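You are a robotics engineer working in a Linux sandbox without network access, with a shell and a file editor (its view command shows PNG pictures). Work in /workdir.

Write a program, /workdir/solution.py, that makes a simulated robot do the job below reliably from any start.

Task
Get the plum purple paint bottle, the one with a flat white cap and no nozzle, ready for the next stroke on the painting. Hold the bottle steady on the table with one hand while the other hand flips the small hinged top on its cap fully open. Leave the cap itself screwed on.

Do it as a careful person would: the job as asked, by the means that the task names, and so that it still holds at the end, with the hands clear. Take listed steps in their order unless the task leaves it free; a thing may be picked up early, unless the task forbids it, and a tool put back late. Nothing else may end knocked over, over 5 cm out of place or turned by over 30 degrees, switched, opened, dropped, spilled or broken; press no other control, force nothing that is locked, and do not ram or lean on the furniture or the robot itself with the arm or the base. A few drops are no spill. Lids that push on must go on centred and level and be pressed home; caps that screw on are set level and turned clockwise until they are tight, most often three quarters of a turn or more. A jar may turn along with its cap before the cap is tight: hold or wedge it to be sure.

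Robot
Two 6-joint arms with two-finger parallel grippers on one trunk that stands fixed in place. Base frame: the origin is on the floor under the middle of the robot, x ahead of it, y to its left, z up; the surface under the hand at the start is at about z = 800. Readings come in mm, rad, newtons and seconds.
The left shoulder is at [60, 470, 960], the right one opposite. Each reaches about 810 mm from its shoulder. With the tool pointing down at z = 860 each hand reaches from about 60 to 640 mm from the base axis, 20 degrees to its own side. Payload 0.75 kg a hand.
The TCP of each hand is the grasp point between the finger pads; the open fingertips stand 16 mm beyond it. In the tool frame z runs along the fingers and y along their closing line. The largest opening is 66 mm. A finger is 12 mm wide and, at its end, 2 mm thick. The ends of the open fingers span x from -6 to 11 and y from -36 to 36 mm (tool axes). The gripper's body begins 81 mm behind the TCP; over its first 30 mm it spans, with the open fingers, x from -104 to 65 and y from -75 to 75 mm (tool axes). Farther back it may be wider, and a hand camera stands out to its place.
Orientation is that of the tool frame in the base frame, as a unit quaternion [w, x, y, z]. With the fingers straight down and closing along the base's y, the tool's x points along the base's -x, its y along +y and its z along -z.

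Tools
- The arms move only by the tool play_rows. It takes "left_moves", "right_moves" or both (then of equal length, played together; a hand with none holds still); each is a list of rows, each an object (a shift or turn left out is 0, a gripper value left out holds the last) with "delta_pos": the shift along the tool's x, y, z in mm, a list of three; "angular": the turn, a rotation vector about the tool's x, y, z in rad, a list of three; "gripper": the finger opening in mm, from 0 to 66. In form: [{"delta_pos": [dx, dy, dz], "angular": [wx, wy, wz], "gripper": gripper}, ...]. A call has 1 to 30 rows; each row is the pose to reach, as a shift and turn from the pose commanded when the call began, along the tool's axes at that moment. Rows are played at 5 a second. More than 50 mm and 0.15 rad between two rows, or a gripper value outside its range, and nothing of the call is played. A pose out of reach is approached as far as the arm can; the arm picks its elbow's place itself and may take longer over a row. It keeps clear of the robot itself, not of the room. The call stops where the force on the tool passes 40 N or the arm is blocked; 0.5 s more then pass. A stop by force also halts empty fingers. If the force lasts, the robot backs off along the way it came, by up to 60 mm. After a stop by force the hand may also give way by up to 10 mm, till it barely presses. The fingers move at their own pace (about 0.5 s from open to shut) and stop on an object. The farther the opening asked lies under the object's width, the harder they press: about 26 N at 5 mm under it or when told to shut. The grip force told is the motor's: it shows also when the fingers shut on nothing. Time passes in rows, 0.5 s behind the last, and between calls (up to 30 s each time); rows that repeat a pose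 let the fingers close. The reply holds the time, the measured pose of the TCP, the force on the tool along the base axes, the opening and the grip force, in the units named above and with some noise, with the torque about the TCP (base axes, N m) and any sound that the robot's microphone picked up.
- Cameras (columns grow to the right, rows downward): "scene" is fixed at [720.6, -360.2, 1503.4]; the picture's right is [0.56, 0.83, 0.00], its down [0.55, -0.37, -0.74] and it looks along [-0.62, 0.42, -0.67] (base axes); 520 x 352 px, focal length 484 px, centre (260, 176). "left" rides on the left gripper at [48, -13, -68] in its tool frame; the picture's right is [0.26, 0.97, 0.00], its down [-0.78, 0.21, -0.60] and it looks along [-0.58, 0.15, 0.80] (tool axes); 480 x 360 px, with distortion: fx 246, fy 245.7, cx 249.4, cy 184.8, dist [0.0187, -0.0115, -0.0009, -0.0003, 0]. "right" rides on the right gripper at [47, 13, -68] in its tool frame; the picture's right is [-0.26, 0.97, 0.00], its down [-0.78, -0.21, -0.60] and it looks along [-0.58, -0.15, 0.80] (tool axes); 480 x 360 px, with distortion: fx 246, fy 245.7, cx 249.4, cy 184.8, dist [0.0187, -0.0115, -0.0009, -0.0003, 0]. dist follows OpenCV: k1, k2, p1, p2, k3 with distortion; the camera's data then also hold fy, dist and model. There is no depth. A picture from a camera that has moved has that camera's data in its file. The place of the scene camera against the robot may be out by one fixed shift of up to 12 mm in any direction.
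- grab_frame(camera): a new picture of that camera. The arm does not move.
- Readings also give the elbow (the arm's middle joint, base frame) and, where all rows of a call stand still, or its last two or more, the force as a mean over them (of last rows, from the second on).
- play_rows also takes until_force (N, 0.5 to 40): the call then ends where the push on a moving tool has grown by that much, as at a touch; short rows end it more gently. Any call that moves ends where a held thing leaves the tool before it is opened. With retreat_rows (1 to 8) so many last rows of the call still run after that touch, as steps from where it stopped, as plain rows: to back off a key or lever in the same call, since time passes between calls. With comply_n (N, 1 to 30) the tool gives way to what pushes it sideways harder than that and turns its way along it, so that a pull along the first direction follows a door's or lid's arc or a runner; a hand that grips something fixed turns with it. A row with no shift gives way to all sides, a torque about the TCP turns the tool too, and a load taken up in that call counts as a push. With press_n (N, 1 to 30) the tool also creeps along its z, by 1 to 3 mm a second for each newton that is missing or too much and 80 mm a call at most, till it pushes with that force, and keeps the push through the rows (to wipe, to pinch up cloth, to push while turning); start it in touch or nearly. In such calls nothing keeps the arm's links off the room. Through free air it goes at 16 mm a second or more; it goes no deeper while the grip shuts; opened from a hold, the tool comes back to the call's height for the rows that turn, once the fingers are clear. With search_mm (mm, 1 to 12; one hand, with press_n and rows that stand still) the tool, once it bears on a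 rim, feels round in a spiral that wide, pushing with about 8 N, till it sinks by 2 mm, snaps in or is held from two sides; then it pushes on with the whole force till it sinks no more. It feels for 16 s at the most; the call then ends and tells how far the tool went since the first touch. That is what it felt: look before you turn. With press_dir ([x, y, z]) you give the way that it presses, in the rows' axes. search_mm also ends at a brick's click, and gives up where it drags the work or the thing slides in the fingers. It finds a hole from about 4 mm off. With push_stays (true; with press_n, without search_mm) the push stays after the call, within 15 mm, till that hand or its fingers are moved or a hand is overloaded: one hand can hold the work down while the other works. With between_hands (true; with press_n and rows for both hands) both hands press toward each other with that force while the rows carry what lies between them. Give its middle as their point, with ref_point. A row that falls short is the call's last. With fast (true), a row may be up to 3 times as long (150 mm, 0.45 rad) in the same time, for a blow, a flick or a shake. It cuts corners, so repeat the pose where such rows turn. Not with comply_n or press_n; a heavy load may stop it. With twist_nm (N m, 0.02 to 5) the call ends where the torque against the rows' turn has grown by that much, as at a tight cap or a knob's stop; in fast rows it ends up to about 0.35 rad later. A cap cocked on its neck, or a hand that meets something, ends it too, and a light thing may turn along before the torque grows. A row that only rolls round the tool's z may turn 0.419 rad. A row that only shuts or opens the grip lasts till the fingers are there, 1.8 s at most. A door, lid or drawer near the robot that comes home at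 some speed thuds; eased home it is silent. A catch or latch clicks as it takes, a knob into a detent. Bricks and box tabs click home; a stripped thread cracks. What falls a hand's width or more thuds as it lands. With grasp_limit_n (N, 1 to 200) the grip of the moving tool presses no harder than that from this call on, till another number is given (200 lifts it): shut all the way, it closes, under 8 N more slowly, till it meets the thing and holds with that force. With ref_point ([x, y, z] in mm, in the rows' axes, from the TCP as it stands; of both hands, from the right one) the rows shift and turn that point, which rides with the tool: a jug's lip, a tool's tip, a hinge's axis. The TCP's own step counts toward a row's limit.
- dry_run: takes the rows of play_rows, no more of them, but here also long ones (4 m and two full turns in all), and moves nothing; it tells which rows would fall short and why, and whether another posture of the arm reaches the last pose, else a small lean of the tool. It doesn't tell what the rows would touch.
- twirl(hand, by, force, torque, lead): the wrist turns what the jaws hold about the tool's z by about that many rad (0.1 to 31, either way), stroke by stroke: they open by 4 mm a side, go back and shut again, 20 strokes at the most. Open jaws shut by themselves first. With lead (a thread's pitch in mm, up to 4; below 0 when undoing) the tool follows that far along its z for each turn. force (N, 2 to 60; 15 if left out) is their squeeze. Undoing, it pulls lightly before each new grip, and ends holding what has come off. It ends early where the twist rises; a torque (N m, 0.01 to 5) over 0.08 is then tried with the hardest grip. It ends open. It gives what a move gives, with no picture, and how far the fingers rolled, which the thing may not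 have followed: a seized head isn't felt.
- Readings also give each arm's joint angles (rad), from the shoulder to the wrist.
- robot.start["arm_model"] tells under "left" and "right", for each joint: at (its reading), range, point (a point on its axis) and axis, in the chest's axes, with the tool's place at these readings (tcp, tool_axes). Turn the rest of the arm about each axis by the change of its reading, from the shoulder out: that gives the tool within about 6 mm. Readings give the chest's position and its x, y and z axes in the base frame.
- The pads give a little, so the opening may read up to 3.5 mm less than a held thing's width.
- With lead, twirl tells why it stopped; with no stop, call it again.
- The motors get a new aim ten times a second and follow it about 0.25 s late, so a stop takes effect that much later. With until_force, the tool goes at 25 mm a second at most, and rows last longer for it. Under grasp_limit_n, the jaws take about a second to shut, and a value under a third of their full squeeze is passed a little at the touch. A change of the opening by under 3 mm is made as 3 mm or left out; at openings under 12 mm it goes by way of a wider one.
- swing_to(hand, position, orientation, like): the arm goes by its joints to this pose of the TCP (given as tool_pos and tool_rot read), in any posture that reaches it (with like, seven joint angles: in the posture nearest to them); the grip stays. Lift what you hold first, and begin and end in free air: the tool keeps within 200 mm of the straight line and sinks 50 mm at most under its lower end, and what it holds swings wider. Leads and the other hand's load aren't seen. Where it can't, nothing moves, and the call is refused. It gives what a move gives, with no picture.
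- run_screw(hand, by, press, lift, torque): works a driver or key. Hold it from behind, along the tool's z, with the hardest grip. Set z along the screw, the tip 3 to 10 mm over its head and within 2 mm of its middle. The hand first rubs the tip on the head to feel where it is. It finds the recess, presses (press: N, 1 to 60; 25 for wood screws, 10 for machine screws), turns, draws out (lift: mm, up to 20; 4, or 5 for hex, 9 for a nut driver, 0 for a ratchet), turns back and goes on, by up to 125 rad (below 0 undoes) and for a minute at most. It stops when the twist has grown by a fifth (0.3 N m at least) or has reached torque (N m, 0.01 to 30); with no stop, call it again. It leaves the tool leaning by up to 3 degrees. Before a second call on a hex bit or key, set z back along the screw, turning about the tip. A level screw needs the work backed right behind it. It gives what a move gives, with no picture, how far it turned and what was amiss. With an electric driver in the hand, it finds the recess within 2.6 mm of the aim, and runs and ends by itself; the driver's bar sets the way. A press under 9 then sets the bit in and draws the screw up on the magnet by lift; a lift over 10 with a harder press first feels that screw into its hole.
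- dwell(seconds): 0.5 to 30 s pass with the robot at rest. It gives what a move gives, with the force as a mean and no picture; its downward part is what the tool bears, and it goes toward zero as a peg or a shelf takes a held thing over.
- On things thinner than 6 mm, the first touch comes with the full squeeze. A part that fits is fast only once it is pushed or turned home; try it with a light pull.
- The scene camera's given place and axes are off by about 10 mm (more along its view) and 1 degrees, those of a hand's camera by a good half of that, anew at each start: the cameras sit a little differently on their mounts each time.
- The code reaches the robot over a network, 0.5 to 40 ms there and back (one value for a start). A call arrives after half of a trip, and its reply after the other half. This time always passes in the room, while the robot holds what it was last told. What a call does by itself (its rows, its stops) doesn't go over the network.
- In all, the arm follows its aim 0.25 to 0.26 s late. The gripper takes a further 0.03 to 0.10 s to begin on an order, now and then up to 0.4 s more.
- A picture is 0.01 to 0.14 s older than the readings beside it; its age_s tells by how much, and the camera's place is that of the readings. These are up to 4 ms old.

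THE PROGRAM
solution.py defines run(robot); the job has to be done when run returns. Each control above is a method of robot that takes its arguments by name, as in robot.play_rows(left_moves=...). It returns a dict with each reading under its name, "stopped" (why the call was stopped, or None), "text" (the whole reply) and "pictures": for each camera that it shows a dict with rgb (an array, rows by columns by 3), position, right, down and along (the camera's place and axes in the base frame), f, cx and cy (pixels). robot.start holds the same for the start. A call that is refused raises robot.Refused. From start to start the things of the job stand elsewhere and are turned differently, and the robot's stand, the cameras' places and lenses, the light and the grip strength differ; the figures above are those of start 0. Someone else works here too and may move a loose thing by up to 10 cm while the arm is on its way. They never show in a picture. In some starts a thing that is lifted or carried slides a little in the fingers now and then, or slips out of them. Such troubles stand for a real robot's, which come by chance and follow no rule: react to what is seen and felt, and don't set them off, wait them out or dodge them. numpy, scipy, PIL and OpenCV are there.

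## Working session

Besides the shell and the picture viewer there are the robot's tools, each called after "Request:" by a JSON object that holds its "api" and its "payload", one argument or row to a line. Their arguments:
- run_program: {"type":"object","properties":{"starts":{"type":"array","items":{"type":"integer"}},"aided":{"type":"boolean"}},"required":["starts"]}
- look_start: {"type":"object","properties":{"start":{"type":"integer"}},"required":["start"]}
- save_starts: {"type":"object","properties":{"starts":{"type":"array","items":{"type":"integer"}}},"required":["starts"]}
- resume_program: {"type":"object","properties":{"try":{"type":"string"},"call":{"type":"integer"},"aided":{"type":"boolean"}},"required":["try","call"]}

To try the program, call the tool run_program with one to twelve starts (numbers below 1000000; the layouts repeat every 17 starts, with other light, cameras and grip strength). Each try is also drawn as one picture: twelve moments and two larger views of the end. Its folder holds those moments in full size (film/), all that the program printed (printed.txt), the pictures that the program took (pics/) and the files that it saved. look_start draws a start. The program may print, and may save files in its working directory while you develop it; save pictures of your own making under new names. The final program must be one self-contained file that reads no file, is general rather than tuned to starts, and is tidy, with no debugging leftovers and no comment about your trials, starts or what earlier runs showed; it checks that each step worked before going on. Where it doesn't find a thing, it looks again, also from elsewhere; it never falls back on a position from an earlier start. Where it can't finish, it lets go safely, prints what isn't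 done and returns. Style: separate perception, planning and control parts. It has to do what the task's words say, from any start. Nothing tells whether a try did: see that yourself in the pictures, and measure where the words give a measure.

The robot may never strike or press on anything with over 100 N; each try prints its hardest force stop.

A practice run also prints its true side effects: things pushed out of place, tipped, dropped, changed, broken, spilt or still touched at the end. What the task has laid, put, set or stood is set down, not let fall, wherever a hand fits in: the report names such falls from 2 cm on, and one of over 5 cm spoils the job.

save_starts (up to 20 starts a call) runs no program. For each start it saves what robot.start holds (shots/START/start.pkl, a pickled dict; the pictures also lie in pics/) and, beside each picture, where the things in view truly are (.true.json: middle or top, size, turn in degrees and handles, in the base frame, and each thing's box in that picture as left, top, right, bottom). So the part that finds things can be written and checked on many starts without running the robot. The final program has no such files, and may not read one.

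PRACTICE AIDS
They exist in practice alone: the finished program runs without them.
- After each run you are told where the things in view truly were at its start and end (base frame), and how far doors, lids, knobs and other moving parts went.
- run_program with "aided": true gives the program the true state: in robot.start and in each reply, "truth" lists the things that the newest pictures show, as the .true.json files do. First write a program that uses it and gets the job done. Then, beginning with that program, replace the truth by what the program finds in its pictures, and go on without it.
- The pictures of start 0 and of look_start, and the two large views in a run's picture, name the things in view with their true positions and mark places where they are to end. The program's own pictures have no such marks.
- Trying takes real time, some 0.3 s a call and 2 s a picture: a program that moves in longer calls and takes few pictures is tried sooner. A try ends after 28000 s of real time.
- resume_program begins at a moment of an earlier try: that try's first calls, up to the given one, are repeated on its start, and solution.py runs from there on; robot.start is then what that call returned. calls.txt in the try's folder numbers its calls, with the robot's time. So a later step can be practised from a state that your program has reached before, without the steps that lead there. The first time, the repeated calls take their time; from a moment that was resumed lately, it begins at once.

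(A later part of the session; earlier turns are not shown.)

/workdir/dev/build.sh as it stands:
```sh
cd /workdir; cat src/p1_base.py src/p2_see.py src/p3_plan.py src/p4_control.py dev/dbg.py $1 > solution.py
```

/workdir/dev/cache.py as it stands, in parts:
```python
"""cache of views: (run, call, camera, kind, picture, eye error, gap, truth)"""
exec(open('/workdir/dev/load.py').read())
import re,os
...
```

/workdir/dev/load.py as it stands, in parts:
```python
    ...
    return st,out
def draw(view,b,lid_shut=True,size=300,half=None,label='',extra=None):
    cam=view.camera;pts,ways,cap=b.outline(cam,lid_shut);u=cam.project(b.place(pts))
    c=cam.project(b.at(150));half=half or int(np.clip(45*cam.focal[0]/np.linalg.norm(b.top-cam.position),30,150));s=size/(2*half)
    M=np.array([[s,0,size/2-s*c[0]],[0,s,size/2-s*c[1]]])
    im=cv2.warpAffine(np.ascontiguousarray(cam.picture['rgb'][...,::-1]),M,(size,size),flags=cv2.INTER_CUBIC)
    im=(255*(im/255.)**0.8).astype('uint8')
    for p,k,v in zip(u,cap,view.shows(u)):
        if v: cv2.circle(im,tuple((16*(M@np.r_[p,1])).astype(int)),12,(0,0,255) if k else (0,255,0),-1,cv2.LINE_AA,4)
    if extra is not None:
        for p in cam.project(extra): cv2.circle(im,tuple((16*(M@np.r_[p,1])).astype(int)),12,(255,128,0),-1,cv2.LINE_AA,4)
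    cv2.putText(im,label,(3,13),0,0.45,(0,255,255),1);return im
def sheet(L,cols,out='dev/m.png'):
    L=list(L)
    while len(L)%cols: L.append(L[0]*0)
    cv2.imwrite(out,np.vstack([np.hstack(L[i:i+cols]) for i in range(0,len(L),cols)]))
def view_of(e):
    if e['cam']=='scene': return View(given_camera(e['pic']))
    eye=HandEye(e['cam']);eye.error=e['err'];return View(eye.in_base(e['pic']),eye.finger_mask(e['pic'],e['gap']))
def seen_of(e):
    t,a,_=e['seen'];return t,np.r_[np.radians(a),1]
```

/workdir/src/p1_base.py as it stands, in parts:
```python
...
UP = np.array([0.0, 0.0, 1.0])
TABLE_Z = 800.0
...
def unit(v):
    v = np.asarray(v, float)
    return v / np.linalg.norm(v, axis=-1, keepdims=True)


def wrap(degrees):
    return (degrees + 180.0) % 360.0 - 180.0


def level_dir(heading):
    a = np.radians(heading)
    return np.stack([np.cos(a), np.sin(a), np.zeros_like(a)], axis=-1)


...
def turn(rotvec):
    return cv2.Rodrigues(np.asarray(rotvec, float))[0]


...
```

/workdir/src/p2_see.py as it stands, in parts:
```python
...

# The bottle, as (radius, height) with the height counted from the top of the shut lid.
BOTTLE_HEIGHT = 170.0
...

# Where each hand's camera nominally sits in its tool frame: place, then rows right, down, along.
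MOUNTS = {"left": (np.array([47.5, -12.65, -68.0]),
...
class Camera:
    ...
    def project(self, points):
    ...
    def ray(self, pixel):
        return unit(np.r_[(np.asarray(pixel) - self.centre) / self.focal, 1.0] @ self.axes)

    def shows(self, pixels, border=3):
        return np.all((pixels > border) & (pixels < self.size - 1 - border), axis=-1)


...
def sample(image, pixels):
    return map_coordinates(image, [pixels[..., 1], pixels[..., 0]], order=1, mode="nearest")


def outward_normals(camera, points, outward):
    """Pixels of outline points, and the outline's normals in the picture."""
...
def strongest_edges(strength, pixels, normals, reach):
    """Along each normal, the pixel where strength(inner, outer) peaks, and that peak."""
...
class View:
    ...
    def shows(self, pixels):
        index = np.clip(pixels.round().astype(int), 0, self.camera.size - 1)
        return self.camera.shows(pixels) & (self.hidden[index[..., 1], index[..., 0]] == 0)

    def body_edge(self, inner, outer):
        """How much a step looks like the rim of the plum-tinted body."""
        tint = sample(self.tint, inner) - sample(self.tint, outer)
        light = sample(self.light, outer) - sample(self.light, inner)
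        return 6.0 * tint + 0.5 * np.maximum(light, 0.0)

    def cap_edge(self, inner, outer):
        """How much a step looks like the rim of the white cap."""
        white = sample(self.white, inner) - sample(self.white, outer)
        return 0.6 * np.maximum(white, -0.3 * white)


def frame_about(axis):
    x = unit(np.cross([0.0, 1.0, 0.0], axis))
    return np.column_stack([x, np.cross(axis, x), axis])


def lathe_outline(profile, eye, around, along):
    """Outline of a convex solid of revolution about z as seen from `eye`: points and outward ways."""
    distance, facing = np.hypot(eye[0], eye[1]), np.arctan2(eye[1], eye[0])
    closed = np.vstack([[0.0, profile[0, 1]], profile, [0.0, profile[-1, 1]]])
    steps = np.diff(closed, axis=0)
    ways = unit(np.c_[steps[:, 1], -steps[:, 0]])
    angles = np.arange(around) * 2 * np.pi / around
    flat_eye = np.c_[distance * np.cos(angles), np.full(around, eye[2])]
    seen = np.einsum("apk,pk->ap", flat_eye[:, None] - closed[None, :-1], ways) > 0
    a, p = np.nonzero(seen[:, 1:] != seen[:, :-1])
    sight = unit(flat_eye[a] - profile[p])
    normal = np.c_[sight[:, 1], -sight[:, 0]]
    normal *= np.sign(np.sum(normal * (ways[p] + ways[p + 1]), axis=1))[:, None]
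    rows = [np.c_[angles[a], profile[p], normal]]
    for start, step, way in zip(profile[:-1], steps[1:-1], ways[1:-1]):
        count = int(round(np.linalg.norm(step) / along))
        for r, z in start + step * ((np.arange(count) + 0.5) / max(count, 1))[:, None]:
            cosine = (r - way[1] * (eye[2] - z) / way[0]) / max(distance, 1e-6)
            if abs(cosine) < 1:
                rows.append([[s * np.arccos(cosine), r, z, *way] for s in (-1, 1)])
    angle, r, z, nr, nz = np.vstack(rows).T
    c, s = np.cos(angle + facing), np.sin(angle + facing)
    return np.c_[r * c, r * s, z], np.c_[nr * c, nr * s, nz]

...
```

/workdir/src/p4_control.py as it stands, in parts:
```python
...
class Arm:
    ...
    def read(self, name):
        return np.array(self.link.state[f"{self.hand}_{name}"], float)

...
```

View /workdir/dev/m.png

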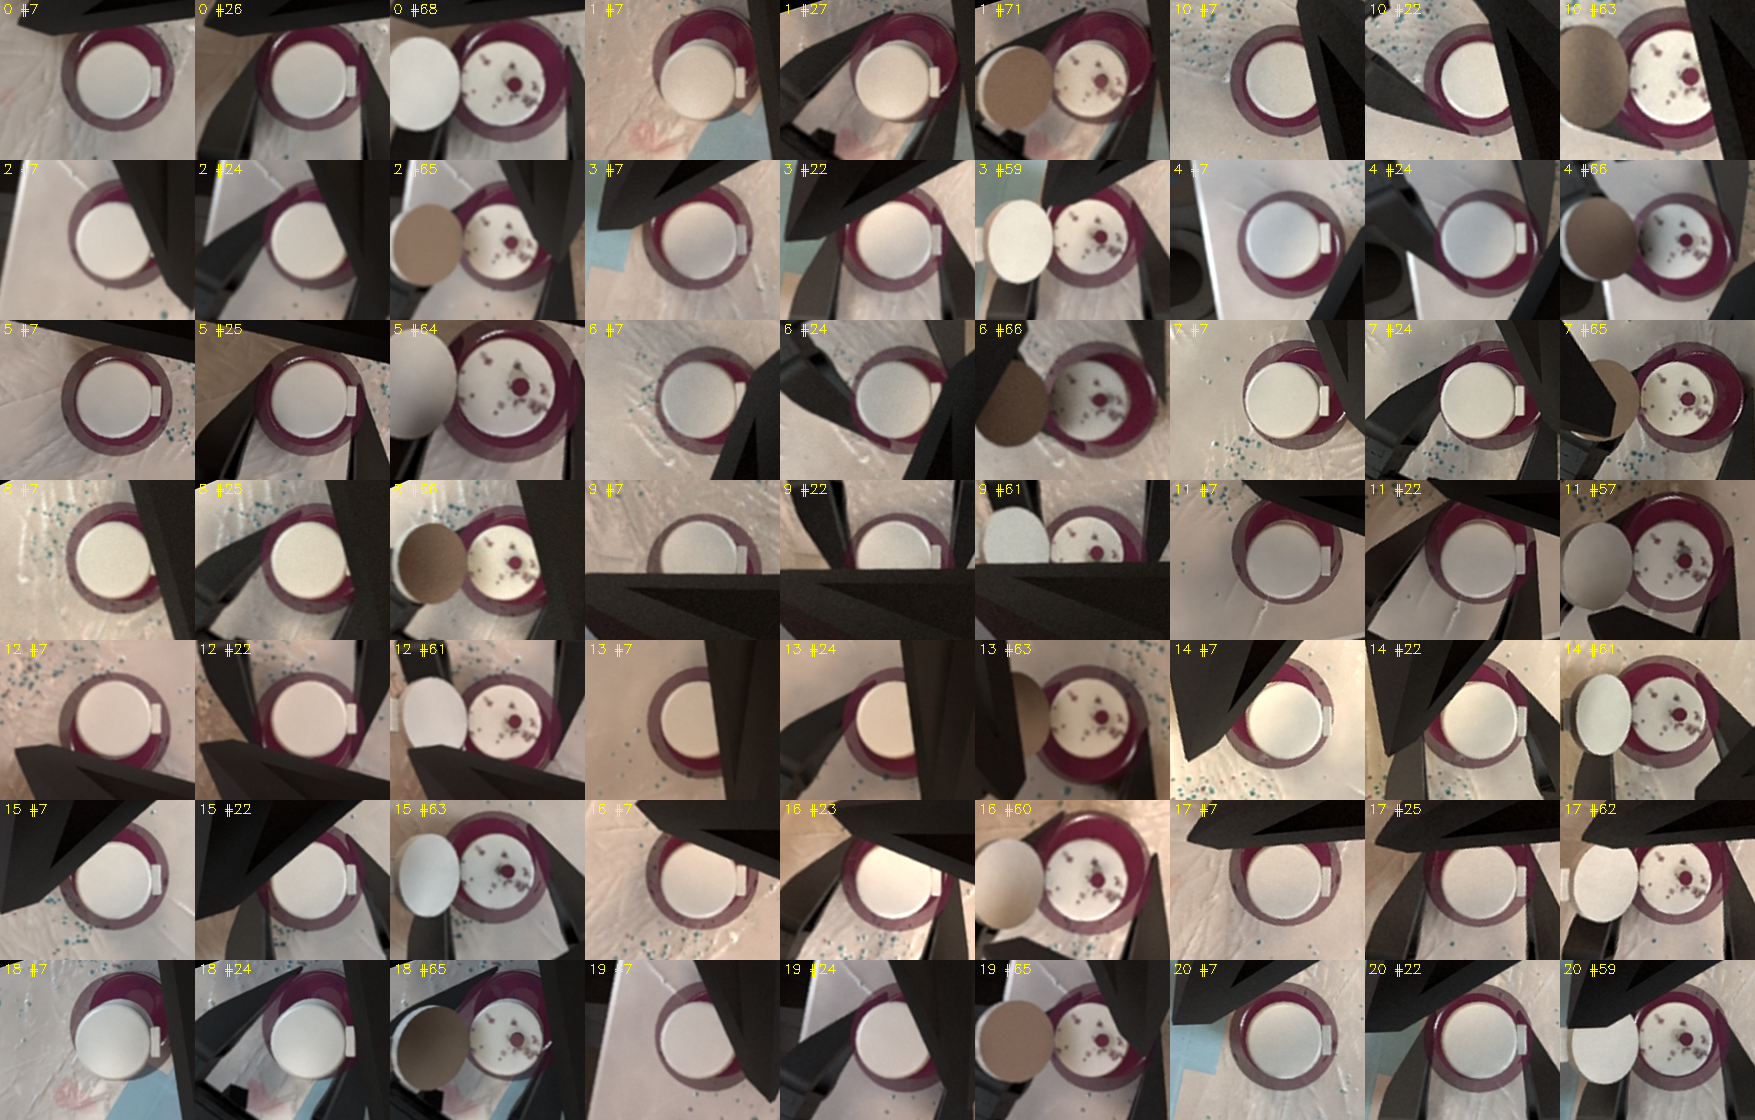

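```bash
cd /workdir && python - <<'EOF'
s=open('src/p2_see.py').read()
a=s.index('# The bottle, as (radius');b=s.index("# Where each hand's camera nominally")
s=s[:a]+'''# The bottle's parts as (radius, height), with the height counted from the top of the shut lid.
BOTTLE_HEIGHT = 170.0
BODY = np.array([(25.5, -170.0), (27.3, -168.8), (28.0, -166.5), (28.0, -43.0), (27.6, -38.4), (26.5, -34.4),
                 (24.8, -30.9), (22.6, -27.8), (20.0, -25.3), (17.3, -23.5), (14.8, -22.4)])
CAP = np.array([(15.15, -21.0), (15.55, -20.6), (15.55, -7.3), (15.15, -6.9)])
LID = np.array([(15.55, -6.0), (15.55, -2.2), (14.9, -0.67), (13.35, 0.0)])
# The thumb tab as a box (middle, half sizes) and the hinge, with x pointing out along the tab.
TAB = np.array([(17.0, 0.0, -3.0), (3.0, 6.3, 1.0)])
HINGE = np.array([-15.3, 0.0, -6.0])
BODY_PART, CAP_PART, LID_PART, TAB_PART = range(4)

'''+s[b:]
a=s.index('    def body_edge(self')
s=s[:a]+'''    def body_edge(self, inner, outer):
        """How much a step looks like the rim of the plum-tinted body."""
        tint = sample(self.tint, inner) - sample(self.tint, outer)
        light = sample(self.light, outer) - sample(self.light, inner)
        return 6.0 * tint + 0.5 * np.maximum(light, 0.0)

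    def cap_edge(self, inner, outer, shaded=0.3):
        """How much a step looks like the rim of a white part, which may lie in the shade."""
        white = sample(self.white, inner) - sample(self.white, outer)
        return 0.6 * np.maximum(white, -shaded * white)

    def edge_rating(self, parts, lid_raised):
        """A function that rates steps (inner, outer) across the outline points of these parts."""
        def strength(inner, outer):
            values = np.empty(inner.shape[:-1])
            body, lid = parts == BODY_PART, parts >= LID_PART
            values[body] = self.body_edge(inner[body], outer[body])
            values[~body] = self.cap_edge(inner[~body], outer[~body])
            if lid_raised:
                values[lid] = self.cap_edge(inner[lid], outer[lid], 1.0)
            return values
        return strength


def lathe_outline(profile, eye, around, along):
    """Outline of a convex solid of revolution about z as seen from `eye`: points and outward ways."""
    distance, facing = np.hypot(eye[0], eye[1]), np.arctan2(eye[1], eye[0])
    closed = np.vstack([[0.0, profile[0, 1]], profile, [0.0, profile[-1, 1]]])
    steps = np.diff(closed, axis=0)
    ways = unit(np.c_[steps[:, 1], -steps[:, 0]])
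    angles = np.arange(around) * 2 * np.pi / around
    flat_eye = np.c_[distance * np.cos(angles), np.full(around, eye[2])]
    seen = np.einsum("apk,pk->ap", flat_eye[:, None] - closed[None, :-1], ways) > 0
    a, p = np.nonzero(seen[:, 1:] != seen[:, :-1])
    sight = unit(flat_eye[a] - profile[p])
    normal = np.c_[sight[:, 1], -sight[:, 0]]
    normal *= np.sign(np.sum(normal * (ways[p] + ways[p + 1]), axis=1))[:, None]
    rows = [np.c_[angles[a], profile[p], normal]]
    for start, step, way in zip(profile[:-1], steps[1:-1], ways[1:-1]):
        count = int(round(np.linalg.norm(step) / along))
        for r, z in start + step * ((np.arange(count) + 0.5) / max(count, 1))[:, None]:
            cosine = (r - way[1] * (eye[2] - z) / way[0]) / max(distance, 1e-6)
            if abs(cosine) < 1:
                rows.append([[s * np.arccos(cosine), r, z, *way] for s in (-1, 1)])
    angle, r, z, nr, nz = np.vstack(rows).T
    c, s = np.cos(angle + facing), np.sin(angle + facing)
    return np.c_[r * c, r * s, z], np.c_[nr * c, nr * s, nz]


def box_outline(box, eye):
    """Outline of a box (middle, half sizes) as seen from `eye`: points and outward ways."""
    (middle, half), points, ways = box, [], []
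    for run, a, b in product(range(3), (-1, 1), (-1, 1)):
        edge, first, second = np.roll(np.eye(3), -run, axis=0) * [[1], [a], [b]]
        corner = middle + (first + second) * half
        if ((eye - corner) @ first) * ((eye - corner) @ second) < 0:
            way = unit(np.cross(edge, eye - corner))
            offsets = np.arange(0.8 - half[run], half[run] - 0.5, 1.2)
            points += [corner + edge * offset for offset in offsets]
            ways += [way * np.sign(way @ (first + second))] * len(offsets)
    return np.reshape(points, (-1, 3)), np.reshape(ways, (-1, 3))


def inside_part(part, points, grow):
    if part == TAB_PART:
        return np.all(np.abs(points - TAB[0]) < TAB[1] + max(grow, 0.0), axis=-1)
    profile = (BODY, CAP, LID)[part]
    radius = np.interp(points[..., 2], profile[:, 1], profile[:, 0], left=-9.0, right=-9.0)
    return np.hypot(points[..., 0], points[..., 1]) < radius + grow


class Bottle:
    """The middle of the shut lid's top, the bottle's axis, the tab's heading (if known) and the lid's angle."""

    def __init__(self, top, axis=UP, tab=None, lid=0.0):
        self.top, self.axis, self.tab, self.lid = np.array(top, float), unit(axis), tab, lid
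        across = unit(np.cross(self.axis, level_dir(tab or 0.0)))
        self.frame = np.array([np.cross(across, self.axis), across, self.axis])
        self.lid_frame = turn([0.0, np.radians(lid), 0.0]) @ self.frame
        self.lid_origin = self.top + HINGE @ (self.frame - self.lid_frame)
        self.body_share = self.cap_share = self.lid_share = self.merit = 0.0

    def at(self, height):
        """The point of the axis at a height over the bottle's foot."""
        return self.top + self.axis * (height - BOTTLE_HEIGHT)

    def but(self, **changes):
        return Bottle(**{"top": self.top, "axis": self.axis, "tab": self.tab, "lid": self.lid, **changes})

    def moved(self, change):
        """Shifted, leaned (rad) and, as far as `change` goes on, turned and opened (degrees)."""
        turned, opened = np.r_[change[5:], 0.0, 0.0][:2]
        return Bottle(self.top + change[:3], turn([change[3], change[4], 0.0]) @ self.axis,
                      None if self.tab is None else self.tab + turned, self.lid + opened)

    def directions(self, vectors, parts):
        return np.where((parts >= LID_PART)[:, None], vectors @ self.lid_frame, vectors @ self.frame)

    def place(self, points, parts):
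        """Points of these parts in the base frame."""
        return self.directions(points, parts) + np.where((parts >= LID_PART)[:, None], self.lid_origin, self.top)

    def local(self, points, part):
        if part >= LID_PART:
            return (points - self.lid_origin) @ self.lid_frame.T
        return (points - self.top) @ self.frame.T

    def outline(self, camera):
        """Points that stand out against their background, their outward ways, and the part of each."""
        eye, lid_eye = self.local(camera.position, CAP_PART), self.local(camera.position, LID_PART)
        pieces = [lathe_outline(BODY, eye, 48, 3.5), lathe_outline(CAP, eye, 56, 1.7), lathe_outline(LID, lid_eye, 56, 1.7)]
        if self.tab is not None:
            pieces.append(box_outline(TAB, lid_eye))
        points, ways = (np.vstack(column) for column in zip(*pieces))
        parts = np.concatenate([np.full(len(piece[0]), part) for part, piece in enumerate(pieces)])
        spots, steps = self.place(points, parts), np.arange(-60.0, 120.0, 1.5)
        sights = spots[:, None] + unit(camera.position - spots)[:, None] * steps[:, None]
        clear = (parts != BODY_PART) | (np.hypot(points[:, 0], points[:, 1]) > CAP[:, 0].max())
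        for part in range(len(pieces)):
            grow = np.where(parts == BODY_PART, 0.5, -0.25)[:, None] if part in (CAP_PART, LID_PART) else 0.5
            crossed = inside_part(part, self.local(sights, part), grow)
            clear &= (parts == part) | ~crossed[:, steps > 0 if part == BODY_PART else slice(None)].any(axis=1)
        return points[clear], ways[clear], parts[clear]

    def outline_in(self, camera, outline):
        """Pixels and normals of an outline."""
        points, ways, parts = outline
        return outward_normals(camera, self.place(points, parts), self.directions(ways, parts))


def bottle_guesses(view, guess, spread, count=4):
    """Slide the expected outline over the picture at several distances; the best few poses."""
    camera, found = view.camera, []
    anchor = guess.at(BOTTLE_HEIGHT - 20.0)
    distance = np.linalg.norm(anchor - camera.position)
    reach = int(min(90.0, spread * camera.focal[0] / distance))
    steps = np.arange(-reach, reach + 1, 2.5)
    shifts = np.stack(np.meshgrid(steps, steps), axis=-1).reshape(-1, 2)
    for depth in np.linspace(-1.0, 1.0, 5) * min(0.125, spread / distance):
        bottle = guess.but(top=guess.top + (anchor - camera.position) * depth)
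        points, _, parts = outline = [column[::2] for column in bottle.outline(camera)]
        pixels, normals = bottle.outline_in(camera, outline)
        spots = pixels[:, None] + shifts[None]
        values = view.edge_rating(parts, guess.lid > 20.0)(spots - 2.5 * normals[:, None], spots + 2.5 * normals[:, None])
        values = np.where(view.shows(spots), np.clip(values, -0.3, 1.2), 0.25)
        weights = np.where(points[:, 2] > -70.0, 1.0, 0.4)
        merits = weights @ values / weights.sum()
        for _ in range(2):
            k = merits.argmax()
            centre = bottle.at(BOTTLE_HEIGHT - 20.0)
            pixel = camera.project(centre)
            shift = (camera.ray(pixel + shifts[k]) - camera.ray(pixel)) * np.linalg.norm(centre - camera.position)
            found.append((merits[k], bottle.but(top=bottle.top + shift)))
            merits = np.where(np.linalg.norm(shifts - shifts[k], axis=1) < 9, -9.0, merits)
    return [bottle for _, bottle in sorted(found, key=lambda pair: -pair[0])[:count]]


def refine_bottle(view, bottle, slack=15.0, with_lid=False, reaches=(9, 6, 4, 2.5, 1.5)):
    """Pull the outline onto the picture's edges and rate how well it lies on them."""
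    camera, first = view.camera, bottle
    scale = np.array([1.0, 1.0, 1.0, 0.01, 0.01, 2.0, 2.0])[:7 if with_lid else 5]
    for reach in reaches:
        points, _, parts = outline = bottle.outline(camera)
        pixels, normals = bottle.outline_in(camera, outline)
        targets, peaks = strongest_edges(view.edge_rating(parts, bottle.lid > 20.0), pixels, normals, reach)
        shown = view.shows(pixels)
        weights = np.clip(peaks - 0.15, 0.0, 0.7) / 0.7 * shown
        start = bottle

        def offsets(trial):
            return np.sum((camera.project(trial.place(points, parts)) - targets) * normals, axis=1)

        def misfit(change):
            trial = start.moved(change)
            off = offsets(trial) / (0.25 * reach)
            angles = [(trial.tab - first.tab) / 5.0, (trial.lid - first.lid) / 10.0] if with_lid else []
            return np.r_[np.sign(off) * np.sqrt(weights * np.log1p(off * off)), (trial.top - first.top) / slack,
                         trial.axis[:2] / 0.06, angles]

        bottle = start.moved(least_squares(misfit, np.zeros(len(scale)), x_scale=scale, max_nfev=12).x)
    agrees = weights * (np.abs(offsets(bottle)) < 1.0)
    bottle.body_share, bottle.cap_share, bottle.lid_share = (
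        agrees[chosen].sum() / max((shown & chosen).sum(), 25)
        for chosen in (parts == BODY_PART, parts != BODY_PART, parts >= LID_PART))
    bottle.merit = 0.5 * (bottle.cap_share + bottle.body_share)
    return bottle


def fit_bottle(view, guess, spread):
    """The bottle's pose in a view, looked for within `spread` of a guess."""
    starts = [guess] + bottle_guesses(view, guess, spread)
    return max((refine_bottle(view, start, spread) for start in starts), key=lambda bottle: bottle.merit)


def likely_spots(view, count=3):
    """Places within both arms' reach where something plum with a white top seems to stand."""
    x, y = np.meshgrid(np.arange(180.0, 700.0, 5.0), np.arange(-300.0, 301.0, 5.0), indexing="ij")
    feet = np.stack([x, y, np.full_like(x, TABLE_Z)], axis=-1)
    sideways = unit(np.cross(UP, view.camera.position - feet) + 1e-6)

    def mean(image, offsets, heights):
        pixels = view.camera.project(np.array([feet + sideways * s + UP * h for s in offsets for h in heights]))
        shown = view.shows(pixels)
        return (sample(image, pixels) * shown).sum(axis=0) / np.maximum(shown.sum(axis=0), 1), shown.mean(axis=0)

    tint, heights = np.clip(view.tint, 0.0, 0.6), (50.0, 70.0, 90.0, 110.0, 125.0)
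    body, body_shown = mean(tint, (-22.0, -12.0, 12.0, 22.0), heights)
    beside = np.maximum(mean(tint, (-37.0,), heights)[0], mean(tint, (37.0,), heights)[0])
    cap, cap_shown = mean(view.white, (-9.0, 0.0, 9.0), (160.0, 166.0))
    cap_tint = mean(tint, (-9.0, 0.0, 9.0), (160.0, 166.0))[0]
    rating = (np.minimum(body - beside, body - cap_tint) * np.clip((cap - mean(view.white, (-20.0, 20.0), heights)[0]) / 3.0, 0, 1)
              * np.minimum(1.0, 3.0 * body_shown) * (cap_shown > 0.3))
    spots = []
    while len(spots) < count and rating.max() > 0.02:
        spots.append(feet.reshape(-1, 3)[rating.argmax()] + UP * BOTTLE_HEIGHT)
        rating[np.linalg.norm(feet[..., :2] - spots[-1][:2], axis=-1) < 45.0] = 0.0
    return spots


def find_bottle(view):
    """The best fitting bottle anywhere in a view, or None."""
    fits = [fit_bottle(view, Bottle(spot), 15.0) for spot in likely_spots(view)]
    return max(fits, key=lambda bottle: bottle.merit, default=None)


def find_tab(view, bottle):
    """From above: the heading at which a white tab juts over the plum shoulder, and how clearly it does."""
    headings = np.arange(0.0, 360.0, 2.0)
    frames = np.array([bottle.but(tab=heading).frame for heading in headings])

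    def patch(outs, sides):
        points = np.array([(out, side, TAB[0, 2] + 0.5) for out in outs for side in sides])
        pixels = view.camera.project(bottle.top + points @ frames)
        return np.where(view.shows(pixels).all(axis=1), sample(view.white, pixels).mean(axis=1), np.nan)

    halves = [patch((17.2, 18.4), side * np.array([0.8, 2.6, 4.4])) for side in (-1, 1)]
    around = [patch((16.0, 17.5), side * np.array([8.5, 10.5])) for side in (-1, 1)] + [patch((22.3, 23.3), (-4, 0, 4))]
    contrast = np.nan_to_num(np.min(halves, axis=0) - np.max(around, axis=0))
    rating = gaussian_filter(contrast, 1.0, mode="wrap") / max(np.nanmedian(patch((10.0,), (0.0,))), 1.0)
    best = headings[rating.argmax()]
    return wrap(best), rating.max() - max(rating[np.abs(wrap(headings - best)) > 30.0].max(), 0.0)


def measure_lid(view, bottle, slack=4.0):
    """The bottle with the lid at the angle that fits the view best."""
    ranked = []
    for angle in np.arange(0.0, 141.0, 5.0):
        trial = bottle.but(lid=angle)
        _, _, parts = outline = trial.outline(view.camera)
        pixels, normals = trial.outline_in(view.camera, outline)
        peaks = strongest_edges(view.edge_rating(parts, angle > 20.0), pixels, normals, 4.0)[1]
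        lid = (parts >= LID_PART) & view.shows(pixels)
        ranked.append((np.clip(peaks[lid], 0.0, 2.0).sum() / (lid.sum() + 10.0), angle))
    starts = []
    for _, angle in sorted(ranked, reverse=True):
        if len(starts) < 4 and all(abs(angle - start) > 12.0 for start in starts):
            starts.append(angle)
    fits = [refine_bottle(view, bottle.but(lid=angle), slack, True) for angle in starts]
    return max(fits, key=lambda fit: fit.merit + fit.lid_share)
'''
open('src/p2_see.py','w').write(s)
s=open('dev/load.py').read()
s=s.replace("def draw(view,b,lid_shut=True,size","def draw(view,b,size").replace("pts,ways,cap=b.outline(cam,lid_shut);u=cam.project(b.place(pts))","pts,ways,cap=b.outline(cam);u=cam.project(b.place(pts,cap))").replace("(0,0,255) if k else (0,255,0)","[(0,255,0),(0,0,255),(255,80,0),(0,255,255)][k]").replace("c=cam.project(b.at(150))","c=cam.project(b.at(160))")
open('dev/load.py','w').write(s)
EOF
cat > dev/v2.py <<'EOF'
exec(open('/workdir/dev/load.py').read())
V=pickle.load(open('dev/views.pkl','rb'));L=[]
for e in V:
    if e['kind']=='top' and e['lid']<1:
        v=view_of(e);t=time.time();b=find_bottle(v);t=time.time()-t
        if b is None: print(e['run'],e['i'],'none');continue
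        tab,c=find_tab(v,b)
        print(e['run'],e['i'],(b.top-seen_of(e)[0]),'%.2f %.2f tab err %.0f clear %.2f t %.1f'%(b.cap_share,b.body_share,wrap(tab-e['tab']),c,t))
        L.append(draw(v,b.but(tab=tab),size=240,half=55,label=e['run'].split('start')[1]+' #%d'%e['i']))
sheet(L[::2],7)
EOF
python dev/v2.py
```

```text
007_start0 7 [ 25.5 -17.3   5.6] 0.65 0.14 tab err 141 clear nan t 1.4
007_start0 26 [ 47.3  20.7 -53.7] 0.40 0.55 tab err 145 clear 0.00 t 1.4
007_start1 7 [0.  0.2 0.2] 0.72 0.93 tab err 64 clear 0.11 t 1.0
007_start1 27 [ 0.1 -0.   0. ] 0.75 0.91 tab err 0 clear 0.18 t 1.4
009_start10 7 [-0.1  0.  -0.2] 1.00 1.00 tab err 57 clear 0.00 t 1.3
009_start10 22 [ 0.1 -3.4 29.2] 0.45 0.33 tab err 58 clear 0.00 t 1.3
009_start2 7 [-6.3 43.4 -2.4] 0.00 0.55 tab err -10 clear 0.00 t 0.9
009_start2 24 [0.1 0.  0.2] 1.00 0.93 tab err -10 clear 0.00 t 0.8
009_start3 7 [ 39.1 -17.5  -8. ] 0.00 0.58 tab err -149 clear 0.00 t 1.4
009_start3 22 [-15.   27.4   0.7] 0.31 0.39 tab err -65 clear 0.35 t 1.4
009_start4 7 [-0. -0. -0.] 0.83 1.00 tab err 4 clear 0.21 t 0.4
009_start4 24 [ 8.3 -5.1 -0.7] 0.16 0.89 tab err 8 clear 0.00 t 1.3
009_start5 7 [  2.3   9.2 -16.5] 0.08 0.81 tab err 19 clear -0.00 t 1.3
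009_start5 25 [-0.4  0.1 -0. ] 0.91 0.38 tab err -3 clear 0.25 t 1.3
009_start6 7 [ -0.7  -1.5 -14.2] 0.40 0.56 tab err 120 clear 0.13 t 1.0
009_start6 24 [-8.6 -2.4 11.4] 0.12 0.59 tab err -88 clear 0.01 t 0.9
009_start7 7 [ 1.5  0.4 -6.4] 0.47 0.53 tab err -162 clear 0.04 t 0.9
009_start7 24 [ 0. -0.  0.] 0.88 0.75 tab err -139 clear 0.05 t 0.9
009_start8 7 [-12.5  41.2 -29.3] 0.23 0.12 tab err -164 clear 0.03 t 0.9
009_start8 25 [0.1 0.  0.3] 0.98 0.93 tab err -25 clear 0.00 t 0.8
009_start9 7 [-33.8  19.9  -0.6] 0.38 0.05 tab err 75 clear 0.01 t 0.5
009_start9 22 [ 29.3 -26.3  45.6] 0.29 0.51 tab err 70 clear 0.08 t 1.4
010_start11 7 [-0.1 -0.  -0.2] 0.90 1.00 tab err 2 clear 0.10 t 1.3
010_start11 22 [-0.8  1.  -4.3] 0.77 0.83 tab err 3 clear 0.60 t 1.5
010_start12 7 [ 40.7  13.4 -17.5] 0.02 0.65 tab err -148 clear nan t 0.9
010_start12 22 [ 42.4 -17.9  -3.8] 0.31 0.44 tab err -134 clear 0.02 t 1.4
010_start13 7 [0.  0.  0.1] 1.00 1.00 tab err -28 clear 0.00 t 0.8
010_start13 24 [0.1 0.  0.3] 1.00 0.88 tab err -28 clear 0.00 t 1.3
010_start14 7 [ -5.2 -30.  -15.5] 0.35 0.08 tab err -175 clear 0.00 t 0.9
010_start14 22 [ 37.9  19.2 -30.4] 0.21 0.18 tab err -12 clear 0.04 t 0.9
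010_start15 7 [  6.  -43.4 -12.8] 0.00 0.73 tab err 176 clear nan t 0.9
010_start15 22 [40.5 12.1  3.6] 0.21 0.54 tab err 155 clear 0.01 t 1.4
010_start16 7 [ 0.1  0.1 -0. ] 0.86 1.00 tab err 109 clear 0.00 t 1.3
010_start16 23 [-13.4  26.5   7. ] 0.36 0.47 tab err -155 clear 0.05 t 1.4
010_start17 7 [ 0.   0.  -0.1] 0.85 1.00 tab err -1 clear 0.03 t 0.9
010_start17 25 [ -9.1 -29.8 -14.7] 0.58 0.05 tab err 141 clear 0.00 t 1.4
010_start18 7 [-0.  -0.3 -0.9] 0.71 0.90 tab err 60 clear 0.14 t 1.4
010_start18 24 [ 0.  -0.1 -0.2] 0.73 0.89 tab err 77 clear 0.00 t 1.4
010_start19 7 [-7.4 29.9  1.7] 0.46 0.02 tab err -10 clear 0.00 t 0.9
010_start19 24 [-109.6   29.7  -21.5] 0.08 0.64 tab err -6 clear 0.00 t 1.4
010_start20 7 [0.1 0.  0.2] 0.84 1.00 tab err 75 clear 0.00 t 0.9
010_start20 22 [-0.   0.  -0.2] 0.85 0.90 tab err -1 clear 0.28 t 1.4<string>:434: RuntimeWarning: All-NaN slice encountered
```

View /workdir/dev/m.png

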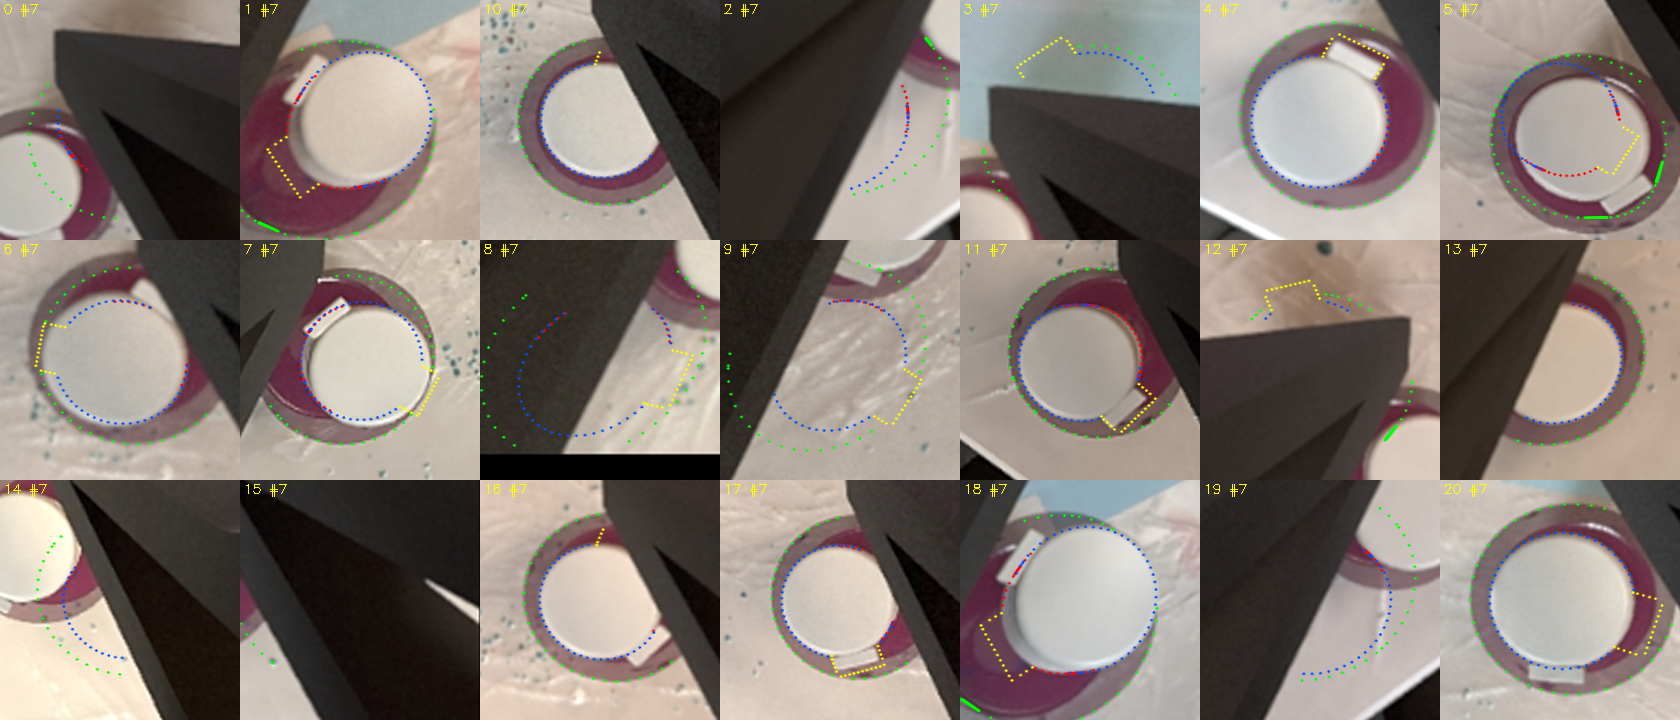

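```bash
cd /workdir && cat > dev/v3.py <<'EOF'
exec(open('/workdir/dev/load.py').read())
V=pickle.load(open('dev/views.pkl','rb'));L=[];rows=[]
for e in V:
    if e['seen'] and e['cam']==e['flipper'] and e['kind'] in('top','pre') and e['lid']<1:
        v=view_of(e);b=refine_bottle(v,Bottle(*seen_of(e)),5,False,(3,2,1.5)).but(tab=e['tab'])
        for it,reach in enumerate((4,3)):
            o=b.outline(v.camera);pts,ways,parts=o;px,n=b.outline_in(v.camera,o)
            tg,pk=strongest_edges(v.edge_rating(parts,False),px,n,reach)
            sc=np.linalg.norm(v.camera.project(b.place(pts+ways,parts))-px,axis=1)
            off=np.sum((tg-px)*n,1)/sc;k=(parts==3)&v.shows(px)&(pk>0.6)
            side=k&(np.abs(ways[:,1])>0.9)
            if it==0 and side.sum()>1:
                b=b.but(tab=b.tab+np.degrees(np.mean([np.median(off[side&(ways[:,1]*s>0)])*s for s in(-1,1) if (side&(ways[:,1]*s>0)).any()])/18))
        for p,w,d in zip(pts[k],ways[k],off[k]): rows.append((p,w,d,e['kind']))
        if e['kind']=='pre' and len(L)<28 and e['run'].split('start')[1] in('1','4','5','7','10','13','16','6','9'):
            L.append(draw(v,b,size=280,half=int(24*246/np.linalg.norm(b.top-v.camera.position)),label=e['run'].split('start')[1]+' #%d'%e['i']))
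P=np.array([r[0] for r in rows]);W=np.array([r[1] for r in rows]);D=np.array([r[2] for r in rows])
sg=np.sign(P-TAB[0])*(np.abs(np.abs(P-TAB[0])-TAB[1])<1e-6)
A=np.c_[W[:,0]*(sg[:,0]>0),W[:,1]*sg[:,1],W[:,2]*(sg[:,2]>0),W[:,2]*(sg[:,2]<0)]
r=least_squares(lambda x:A@x-D,np.zeros(4),loss='cauchy',f_scale=0.2);print(len(D),r.x.round(2).tolist(),np.median(np.abs(r.fun)),np.abs(A).sum(0))
sheet(L,7)
EOF
sed -i 's/^TAB = .*/TAB = np.array([(16.7, 0.0, -2.5), (2.2, 6.2, 1.2)])/' src/p2_see.py; python dev/v3.py
```

```text
956 [-0.6, -0.15, 0.38, 1.36] 0.2043351833021471 [550.5 262.4 144.5 104.7]
```

View /workdir/dev/m.png

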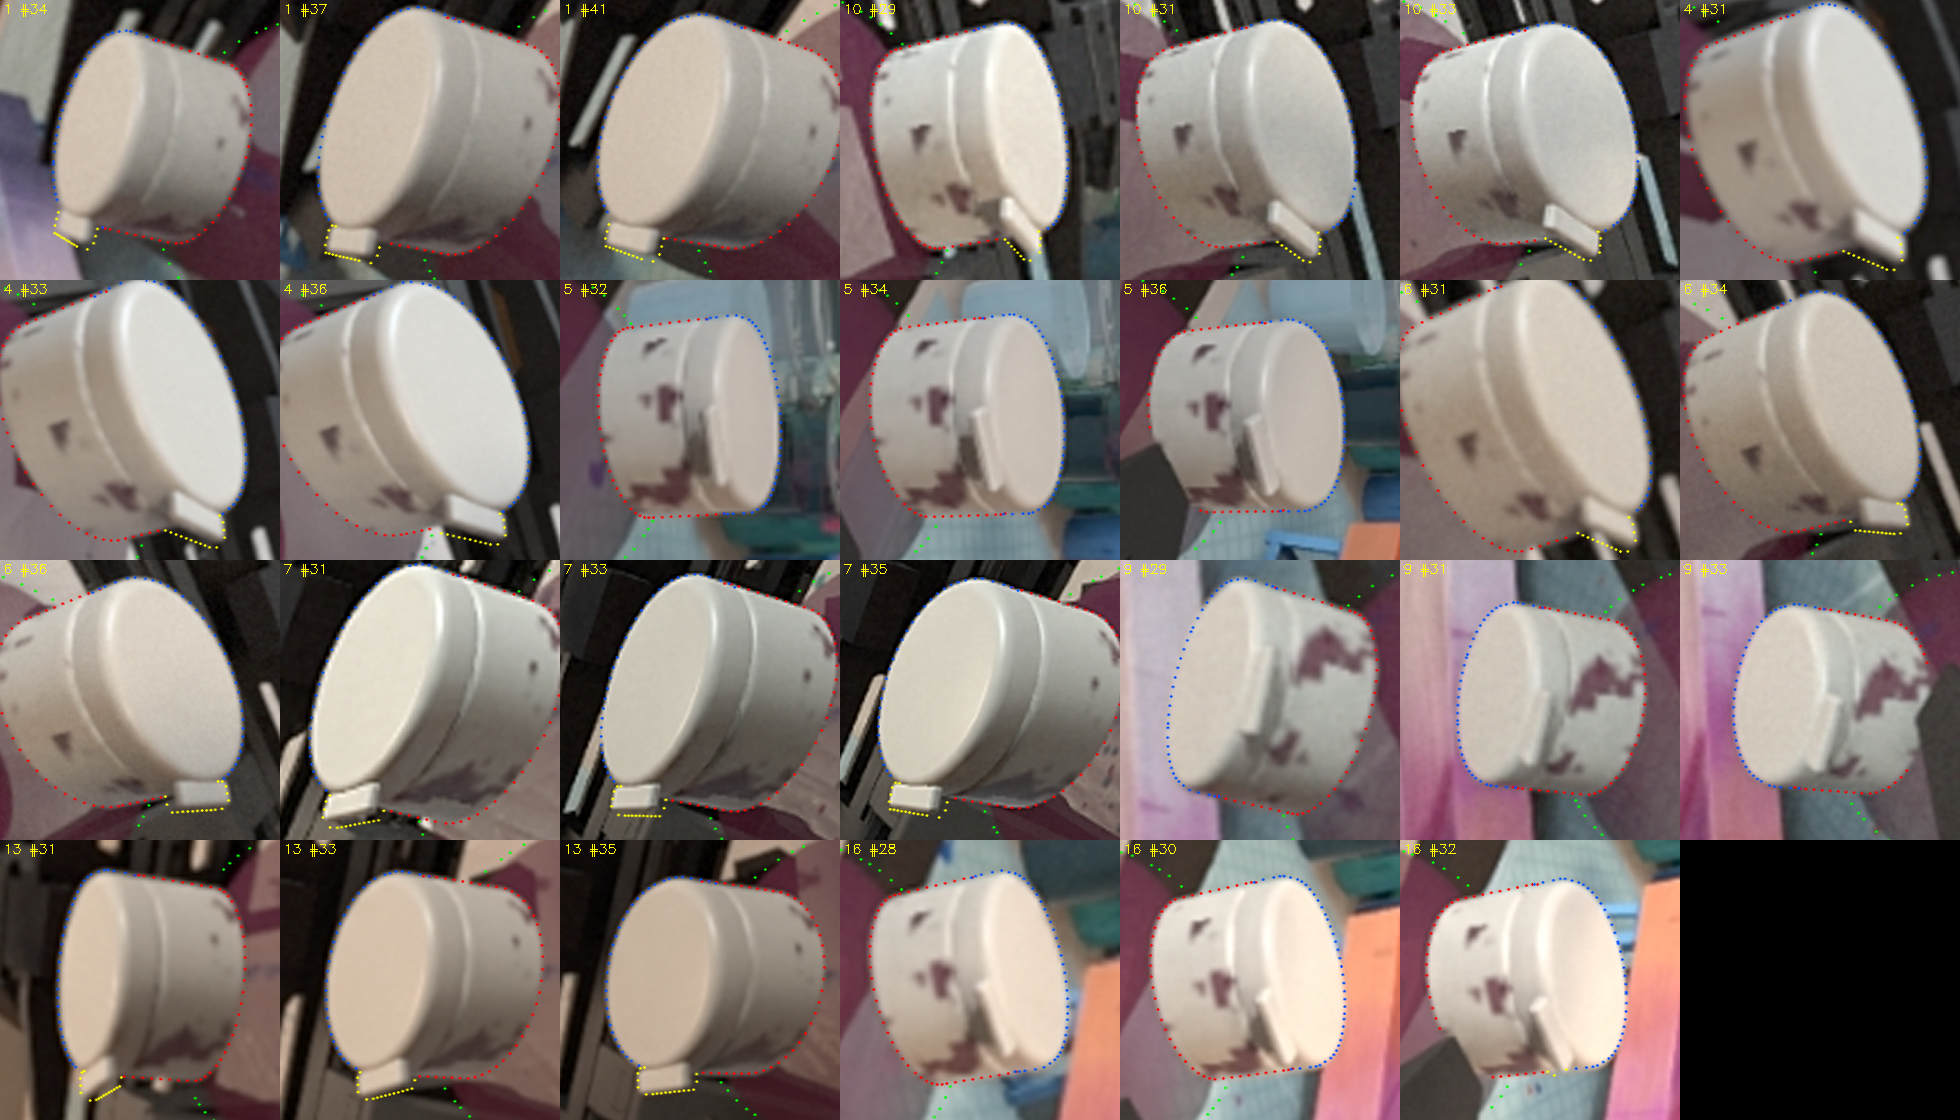

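```bash
cd /workdir && sed -i 's/^TAB = .*/TAB = np.array([(16.5, 0.0, -1.6), (1.8, 6.05, 0.75)])/' src/p2_see.py && python - <<'EOF'
s=open('/workdir/src/p2_see.py').read()
s=s.replace("patch((17.2, 18.4), side * np.array([0.8, 2.6, 4.4]))","patch((16.3, 17.2), side * np.array([0.8, 2.6, 4.4]))")
s=s.replace("[patch((16.0, 17.5), side * np.array([8.5, 10.5])) for side in (-1, 1)] + [patch((22.3, 23.3), (-4, 0, 4))]","[patch((16.3, 17.5), side * np.array([8.3, 10.0])) for side in (-1, 1)] + [patch((20.2, 21.0), (-4, 0, 4))]")
s=s.replace("offsets = np.arange(0.8 - half[run], half[run] - 0.5, 1.2)","offsets = np.arange(0.7 - half[run], half[run] - 0.5, 1.2)")
s=s.replace("max(np.nanmedian(patch((10.0,), (0.0,))), 1.0)","max(sample(view.white, view.camera.project(bottle.top[None]))[0], 1.0)")
open('/workdir/src/p2_see.py','w').write(s)
EOF
cat > dev/v2.py <<'EOF'
exec(open('/workdir/dev/load.py').read())
V=pickle.load(open(sys.argv[1],'rb'));out=[]
for e in V:
    if e['kind']=='top' and e['lid']<1:
        v=view_of(e);b=refine_bottle(v,Bottle(*seen_of(e)))
        tab,c=find_tab(v,b)
        out.append('%s#%d e%.0f c%.2f'%(e['run'].split('start')[1],e['i'],wrap(tab-e['tab']),c))
print(' | '.join(out))
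EOF
python dev/v2.py dev/views.pkl
cat > dev/v4.py <<'EOF'
exec(open('/workdir/dev/load.py').read())
V=pickle.load(open('dev/views.pkl','rb'));L=[];bad=[]
E=[e for e in V if e['i'] in(3,4,5)]
for s in range(17):
    st=pickle.load(open(f'shots/{s}/start.pkl','rb'));T=json.load(open(f'shots/{s}/pics/000_scene.true.json'))['things']
    c=np.array([t for t in T if t['name']=='plum bottle cap'][0]['centre'])
    E.append(dict(run=f'start{s}',i=0,cam='scene',pic=st['pictures']['scene'],true=c))
out={}
for e in E:
    v=view_of(e);t=time.time();sp=likely_spots(v);b=find_bottle(v);t=time.time()-t
    tag=e['run'].split('start')[1]+'#%d'%e['i']
    if b is None: out.setdefault(e['cam'],[]).append(tag+' none');continue
    d=b.top-e['true']-[0,0,14]
    out.setdefault(e['cam'],[]).append('%s n%d spot%.0f fit%.0f,%.0f %.2f/%.2f'%(tag,len(sp),np.linalg.norm((sp[0]-e['true'])[:2]),np.linalg.norm(d[:2]),d[2],b.cap_share,b.body_share))
    if e['cam']=='scene': L.append(draw(v,b,size=190,half=50,label=tag))
for k,o in out.items(): print(k,' | '.join(o))
sheet(L,10)
EOF
python dev/v4.py
```

```text
0#7 e-1 c0.34 | 0#26 e-1 c0.32 | 1#7 e0 c0.06 | 1#27 e0 c0.36 | 10#7 e57 c0.00 | 10#22 e58 c0.00 | 2#7 e-10 c0.00 | 2#24 e-10 c0.00 | 3#7 e1 c0.17 | 3#22 e3 c0.43 | 4#7 e0 c0.38 | 4#24 e2 c0.62 | 5#7 e-1 c0.35 | 5#25 e-1 c0.35 | 6#7 e20 c0.00 | 6#24 e18 c0.00 | 7#7 e-144 c0.00 | 7#24 e-143 c0.03 | 8#7 e-24 c0.00 | 8#25 e-25 c0.00 | 9#7 e-141 c0.00 | 9#22 e-140 c0.00 | 11#7 e0 c0.27 | 11#22 e1 c0.60 | 12#7 e0 c0.28 | 12#22 e-2 c0.43 | 13#7 e-28 c0.00 | 13#24 e-28 c0.00 | 14#7 e-175 c0.00 | 14#22 e2 c0.12 | 15#7 e2 c0.26 | 15#22 e1 c0.36 | 16#7 e109 c0.00 | 16#23 e109 c0.00 | 17#7 e-1 c0.23 | 17#25 e1 c0.26 | 18#7 e66 c0.27 | 18#24 e77 c0.20 | 19#7 e-10 c0.00 | 19#24 e-10 c0.00 | 20#7 e1 c0.17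 | 20#22 e1 c0.45
scene 0#3 n3 spot5 fit5,17 0.36/0.88 | 1#3 n3 spot8 fit3,-8 0.58/0.59 | 10#3 n3 spot14 fit14,6 0.52/0.84 | 2#3 n3 spot35 fit22,-30 0.50/0.86 | 3#3 n3 spot28 fit26,10 0.31/0.93 | 4#3 n3 spot13 fit10,12 0.91/0.88 | 5#3 n2 spot41 fit7,-4 0.50/1.00 | 6#3 n3 spot9 fit23,-14 0.32/0.93 | 7#3 n3 spot2 fit5,-8 0.86/0.78 | 8#3 n3 spot17 fit18,-11 0.77/0.81 | 9#3 n3 spot20 fit25,-28 0.64/0.99 | 11#3 n1 spot18 fit13,-5 0.48/0.96 | 12#3 n3 spot4 fit62,-25 0.57/0.63 | 13#3 n1 spot43 fit24,-2 0.55/0.88 | 14#3 n2 spot23 fit33,-16 0.68/0.89 | 15#3 n3 spot4 fit7,0 0.93/0.93 | 16#3 n3 spot29 fit19,-9 0.40/0.92 | 17#3 n3 spot21 fit19,2 0.66/0.86 | 18#3 n3 spot16 fit29,-43 0.54/0.71 | 19#3 n3 spot34 fit21,7 0.85/0.91 | 20#3 n3 spot3 fit6,-4 0.62/0.88 | 0#0 n3 spot11 fit5,18 0.37/0.88 | 1#0 n3 spot8 fit2,-11 0.51/0.64 | 2#0 n3 spot35 fit12,-12 0.73/0.90 | 3#0 n3 spot28 fit25,10 0.31/0.92 | 4#0 n3 spot13 fit10,13 0.89/0.90 | 5#0 n2 spot31 fit7,-4 0.50/1.00 | 6#0 n3 spot9 fit24,-16 0.32/0.91 | 7#0 n3 spot2 fit6,-9 0.79/0.77 | 8#0 n3 spot17 fit19,-13 0.60/0.80 | 9#0 n3 spot20 fit21,-19 0.71/0.80 | 10#0 n3 spot14 fit20,-2 0.56/0.79 | 11#0 n1 spot18 fit14,-4 0.47/0.96 | 12#0 n3 spot4 fit63,-26 0.56/0.63 | 13#0 n1 spot43 fit24,-2 0.54/0.88 | 14#0 n2 spot13 fit36,-19 0.66/0.92 | 15#0 n2 spot4 fit8,1 0.93/0.92 | 16#0 n3 spot29 fit19,-9 0.44/0.91
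left 0#4 n3 spot13 fit32,-16 0.37/0.99 | 1#4 n3 spot80 fit56,4 0.50/0.88 | 10#4 n3 spot23 fit20,-10 0.73/0.76 | 2#4 n3 spot25 fit29,-22 0.52/0.91 | 3#4 n3 spot71 fit9,-18 0.56/0.70 | 4#4 n3 spot7 fit23,-17 0.65/0.96 | 5#4 n2 spot28 fit17,-7 0.59/0.94 | 6#4 n2 spot39 fit22,-4 0.75/0.70 | 7#4 n3 spot26 fit26,9 0.72/0.78 | 8#4 n3 spot63 fit8,-15 0.63/0.74 | 9#4 n3 spot58 fit14,-32 0.68/0.76 | 11#4 n3 spot32 fit38,-6 0.61/0.90 | 12#4 n3 spot22 fit30,-17 0.51/0.88 | 13#4 n3 spot37 fit26,-23 0.33/0.97 | 14#4 n3 spot32 fit39,-12 0.55/0.92 | 15#4 n3 spot44 fit30,0 0.37/0.88 | 16#4 n3 spot43 fit26,-20 0.38/0.85 | 17#4 n3 spot13 fit25,-10 0.43/0.99 | 18#4 n3 spot37 fit32,15 0.78/0.76 | 19#4 n3 spot12 fit28,-21 0.46/0.99 | 20#4 n3 spot64 fit13,-17 0.81/0.72
right 0#5 n2 spot22 fit13,-2 0.73/0.90 | 1#5 n3 spot42 fit9,-15 0.76/0.97 | 10#5 n2 spot36 fit22,-3 0.65/0.98 | 2#5 n2 spot33 fit27,-5 0.58/0.92 | 3#5 n3 spot8 fit9,1 0.73/0.80 | 4#5 n3 spot15 fit32,4 0.39/0.96 | 5#5 n3 spot24 fit16,-9 0.75/0.90 | 6#5 n3 spot34 fit17,-9 0.47/0.98 | 7#5 n3 spot24 fit24,-18 0.64/0.95 | 8#5 n3 spot16 fit26,6 0.50/0.99 | 9#5 n3 spot5 fit6,9 0.78/0.79 | 11#5 n3 spot11 fit17,-5 0.44/0.99 | 12#5 n3 spot33 fit21,-7 0.80/0.89 | 13#5 n2 spot34 fit19,-10 0.41/0.98 | 14#5 n2 spot3 fit6,2 0.68/0.90 | 15#5 n3 spot15 fit12,-7 0.62/0.85 | 16#5 n3 spot16 fit11,-15 0.58/0.98 | 17#5 n3 spot20 fit13,-2 0.72/0.86 | 18#5 n3 spot42 fit9,-12 1.00/0.73 | 19#5 n3 spot33 fit27,-5 0.51/0.94 | 20#5 n3 spot8 fit7,3 0.81/0.79
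```

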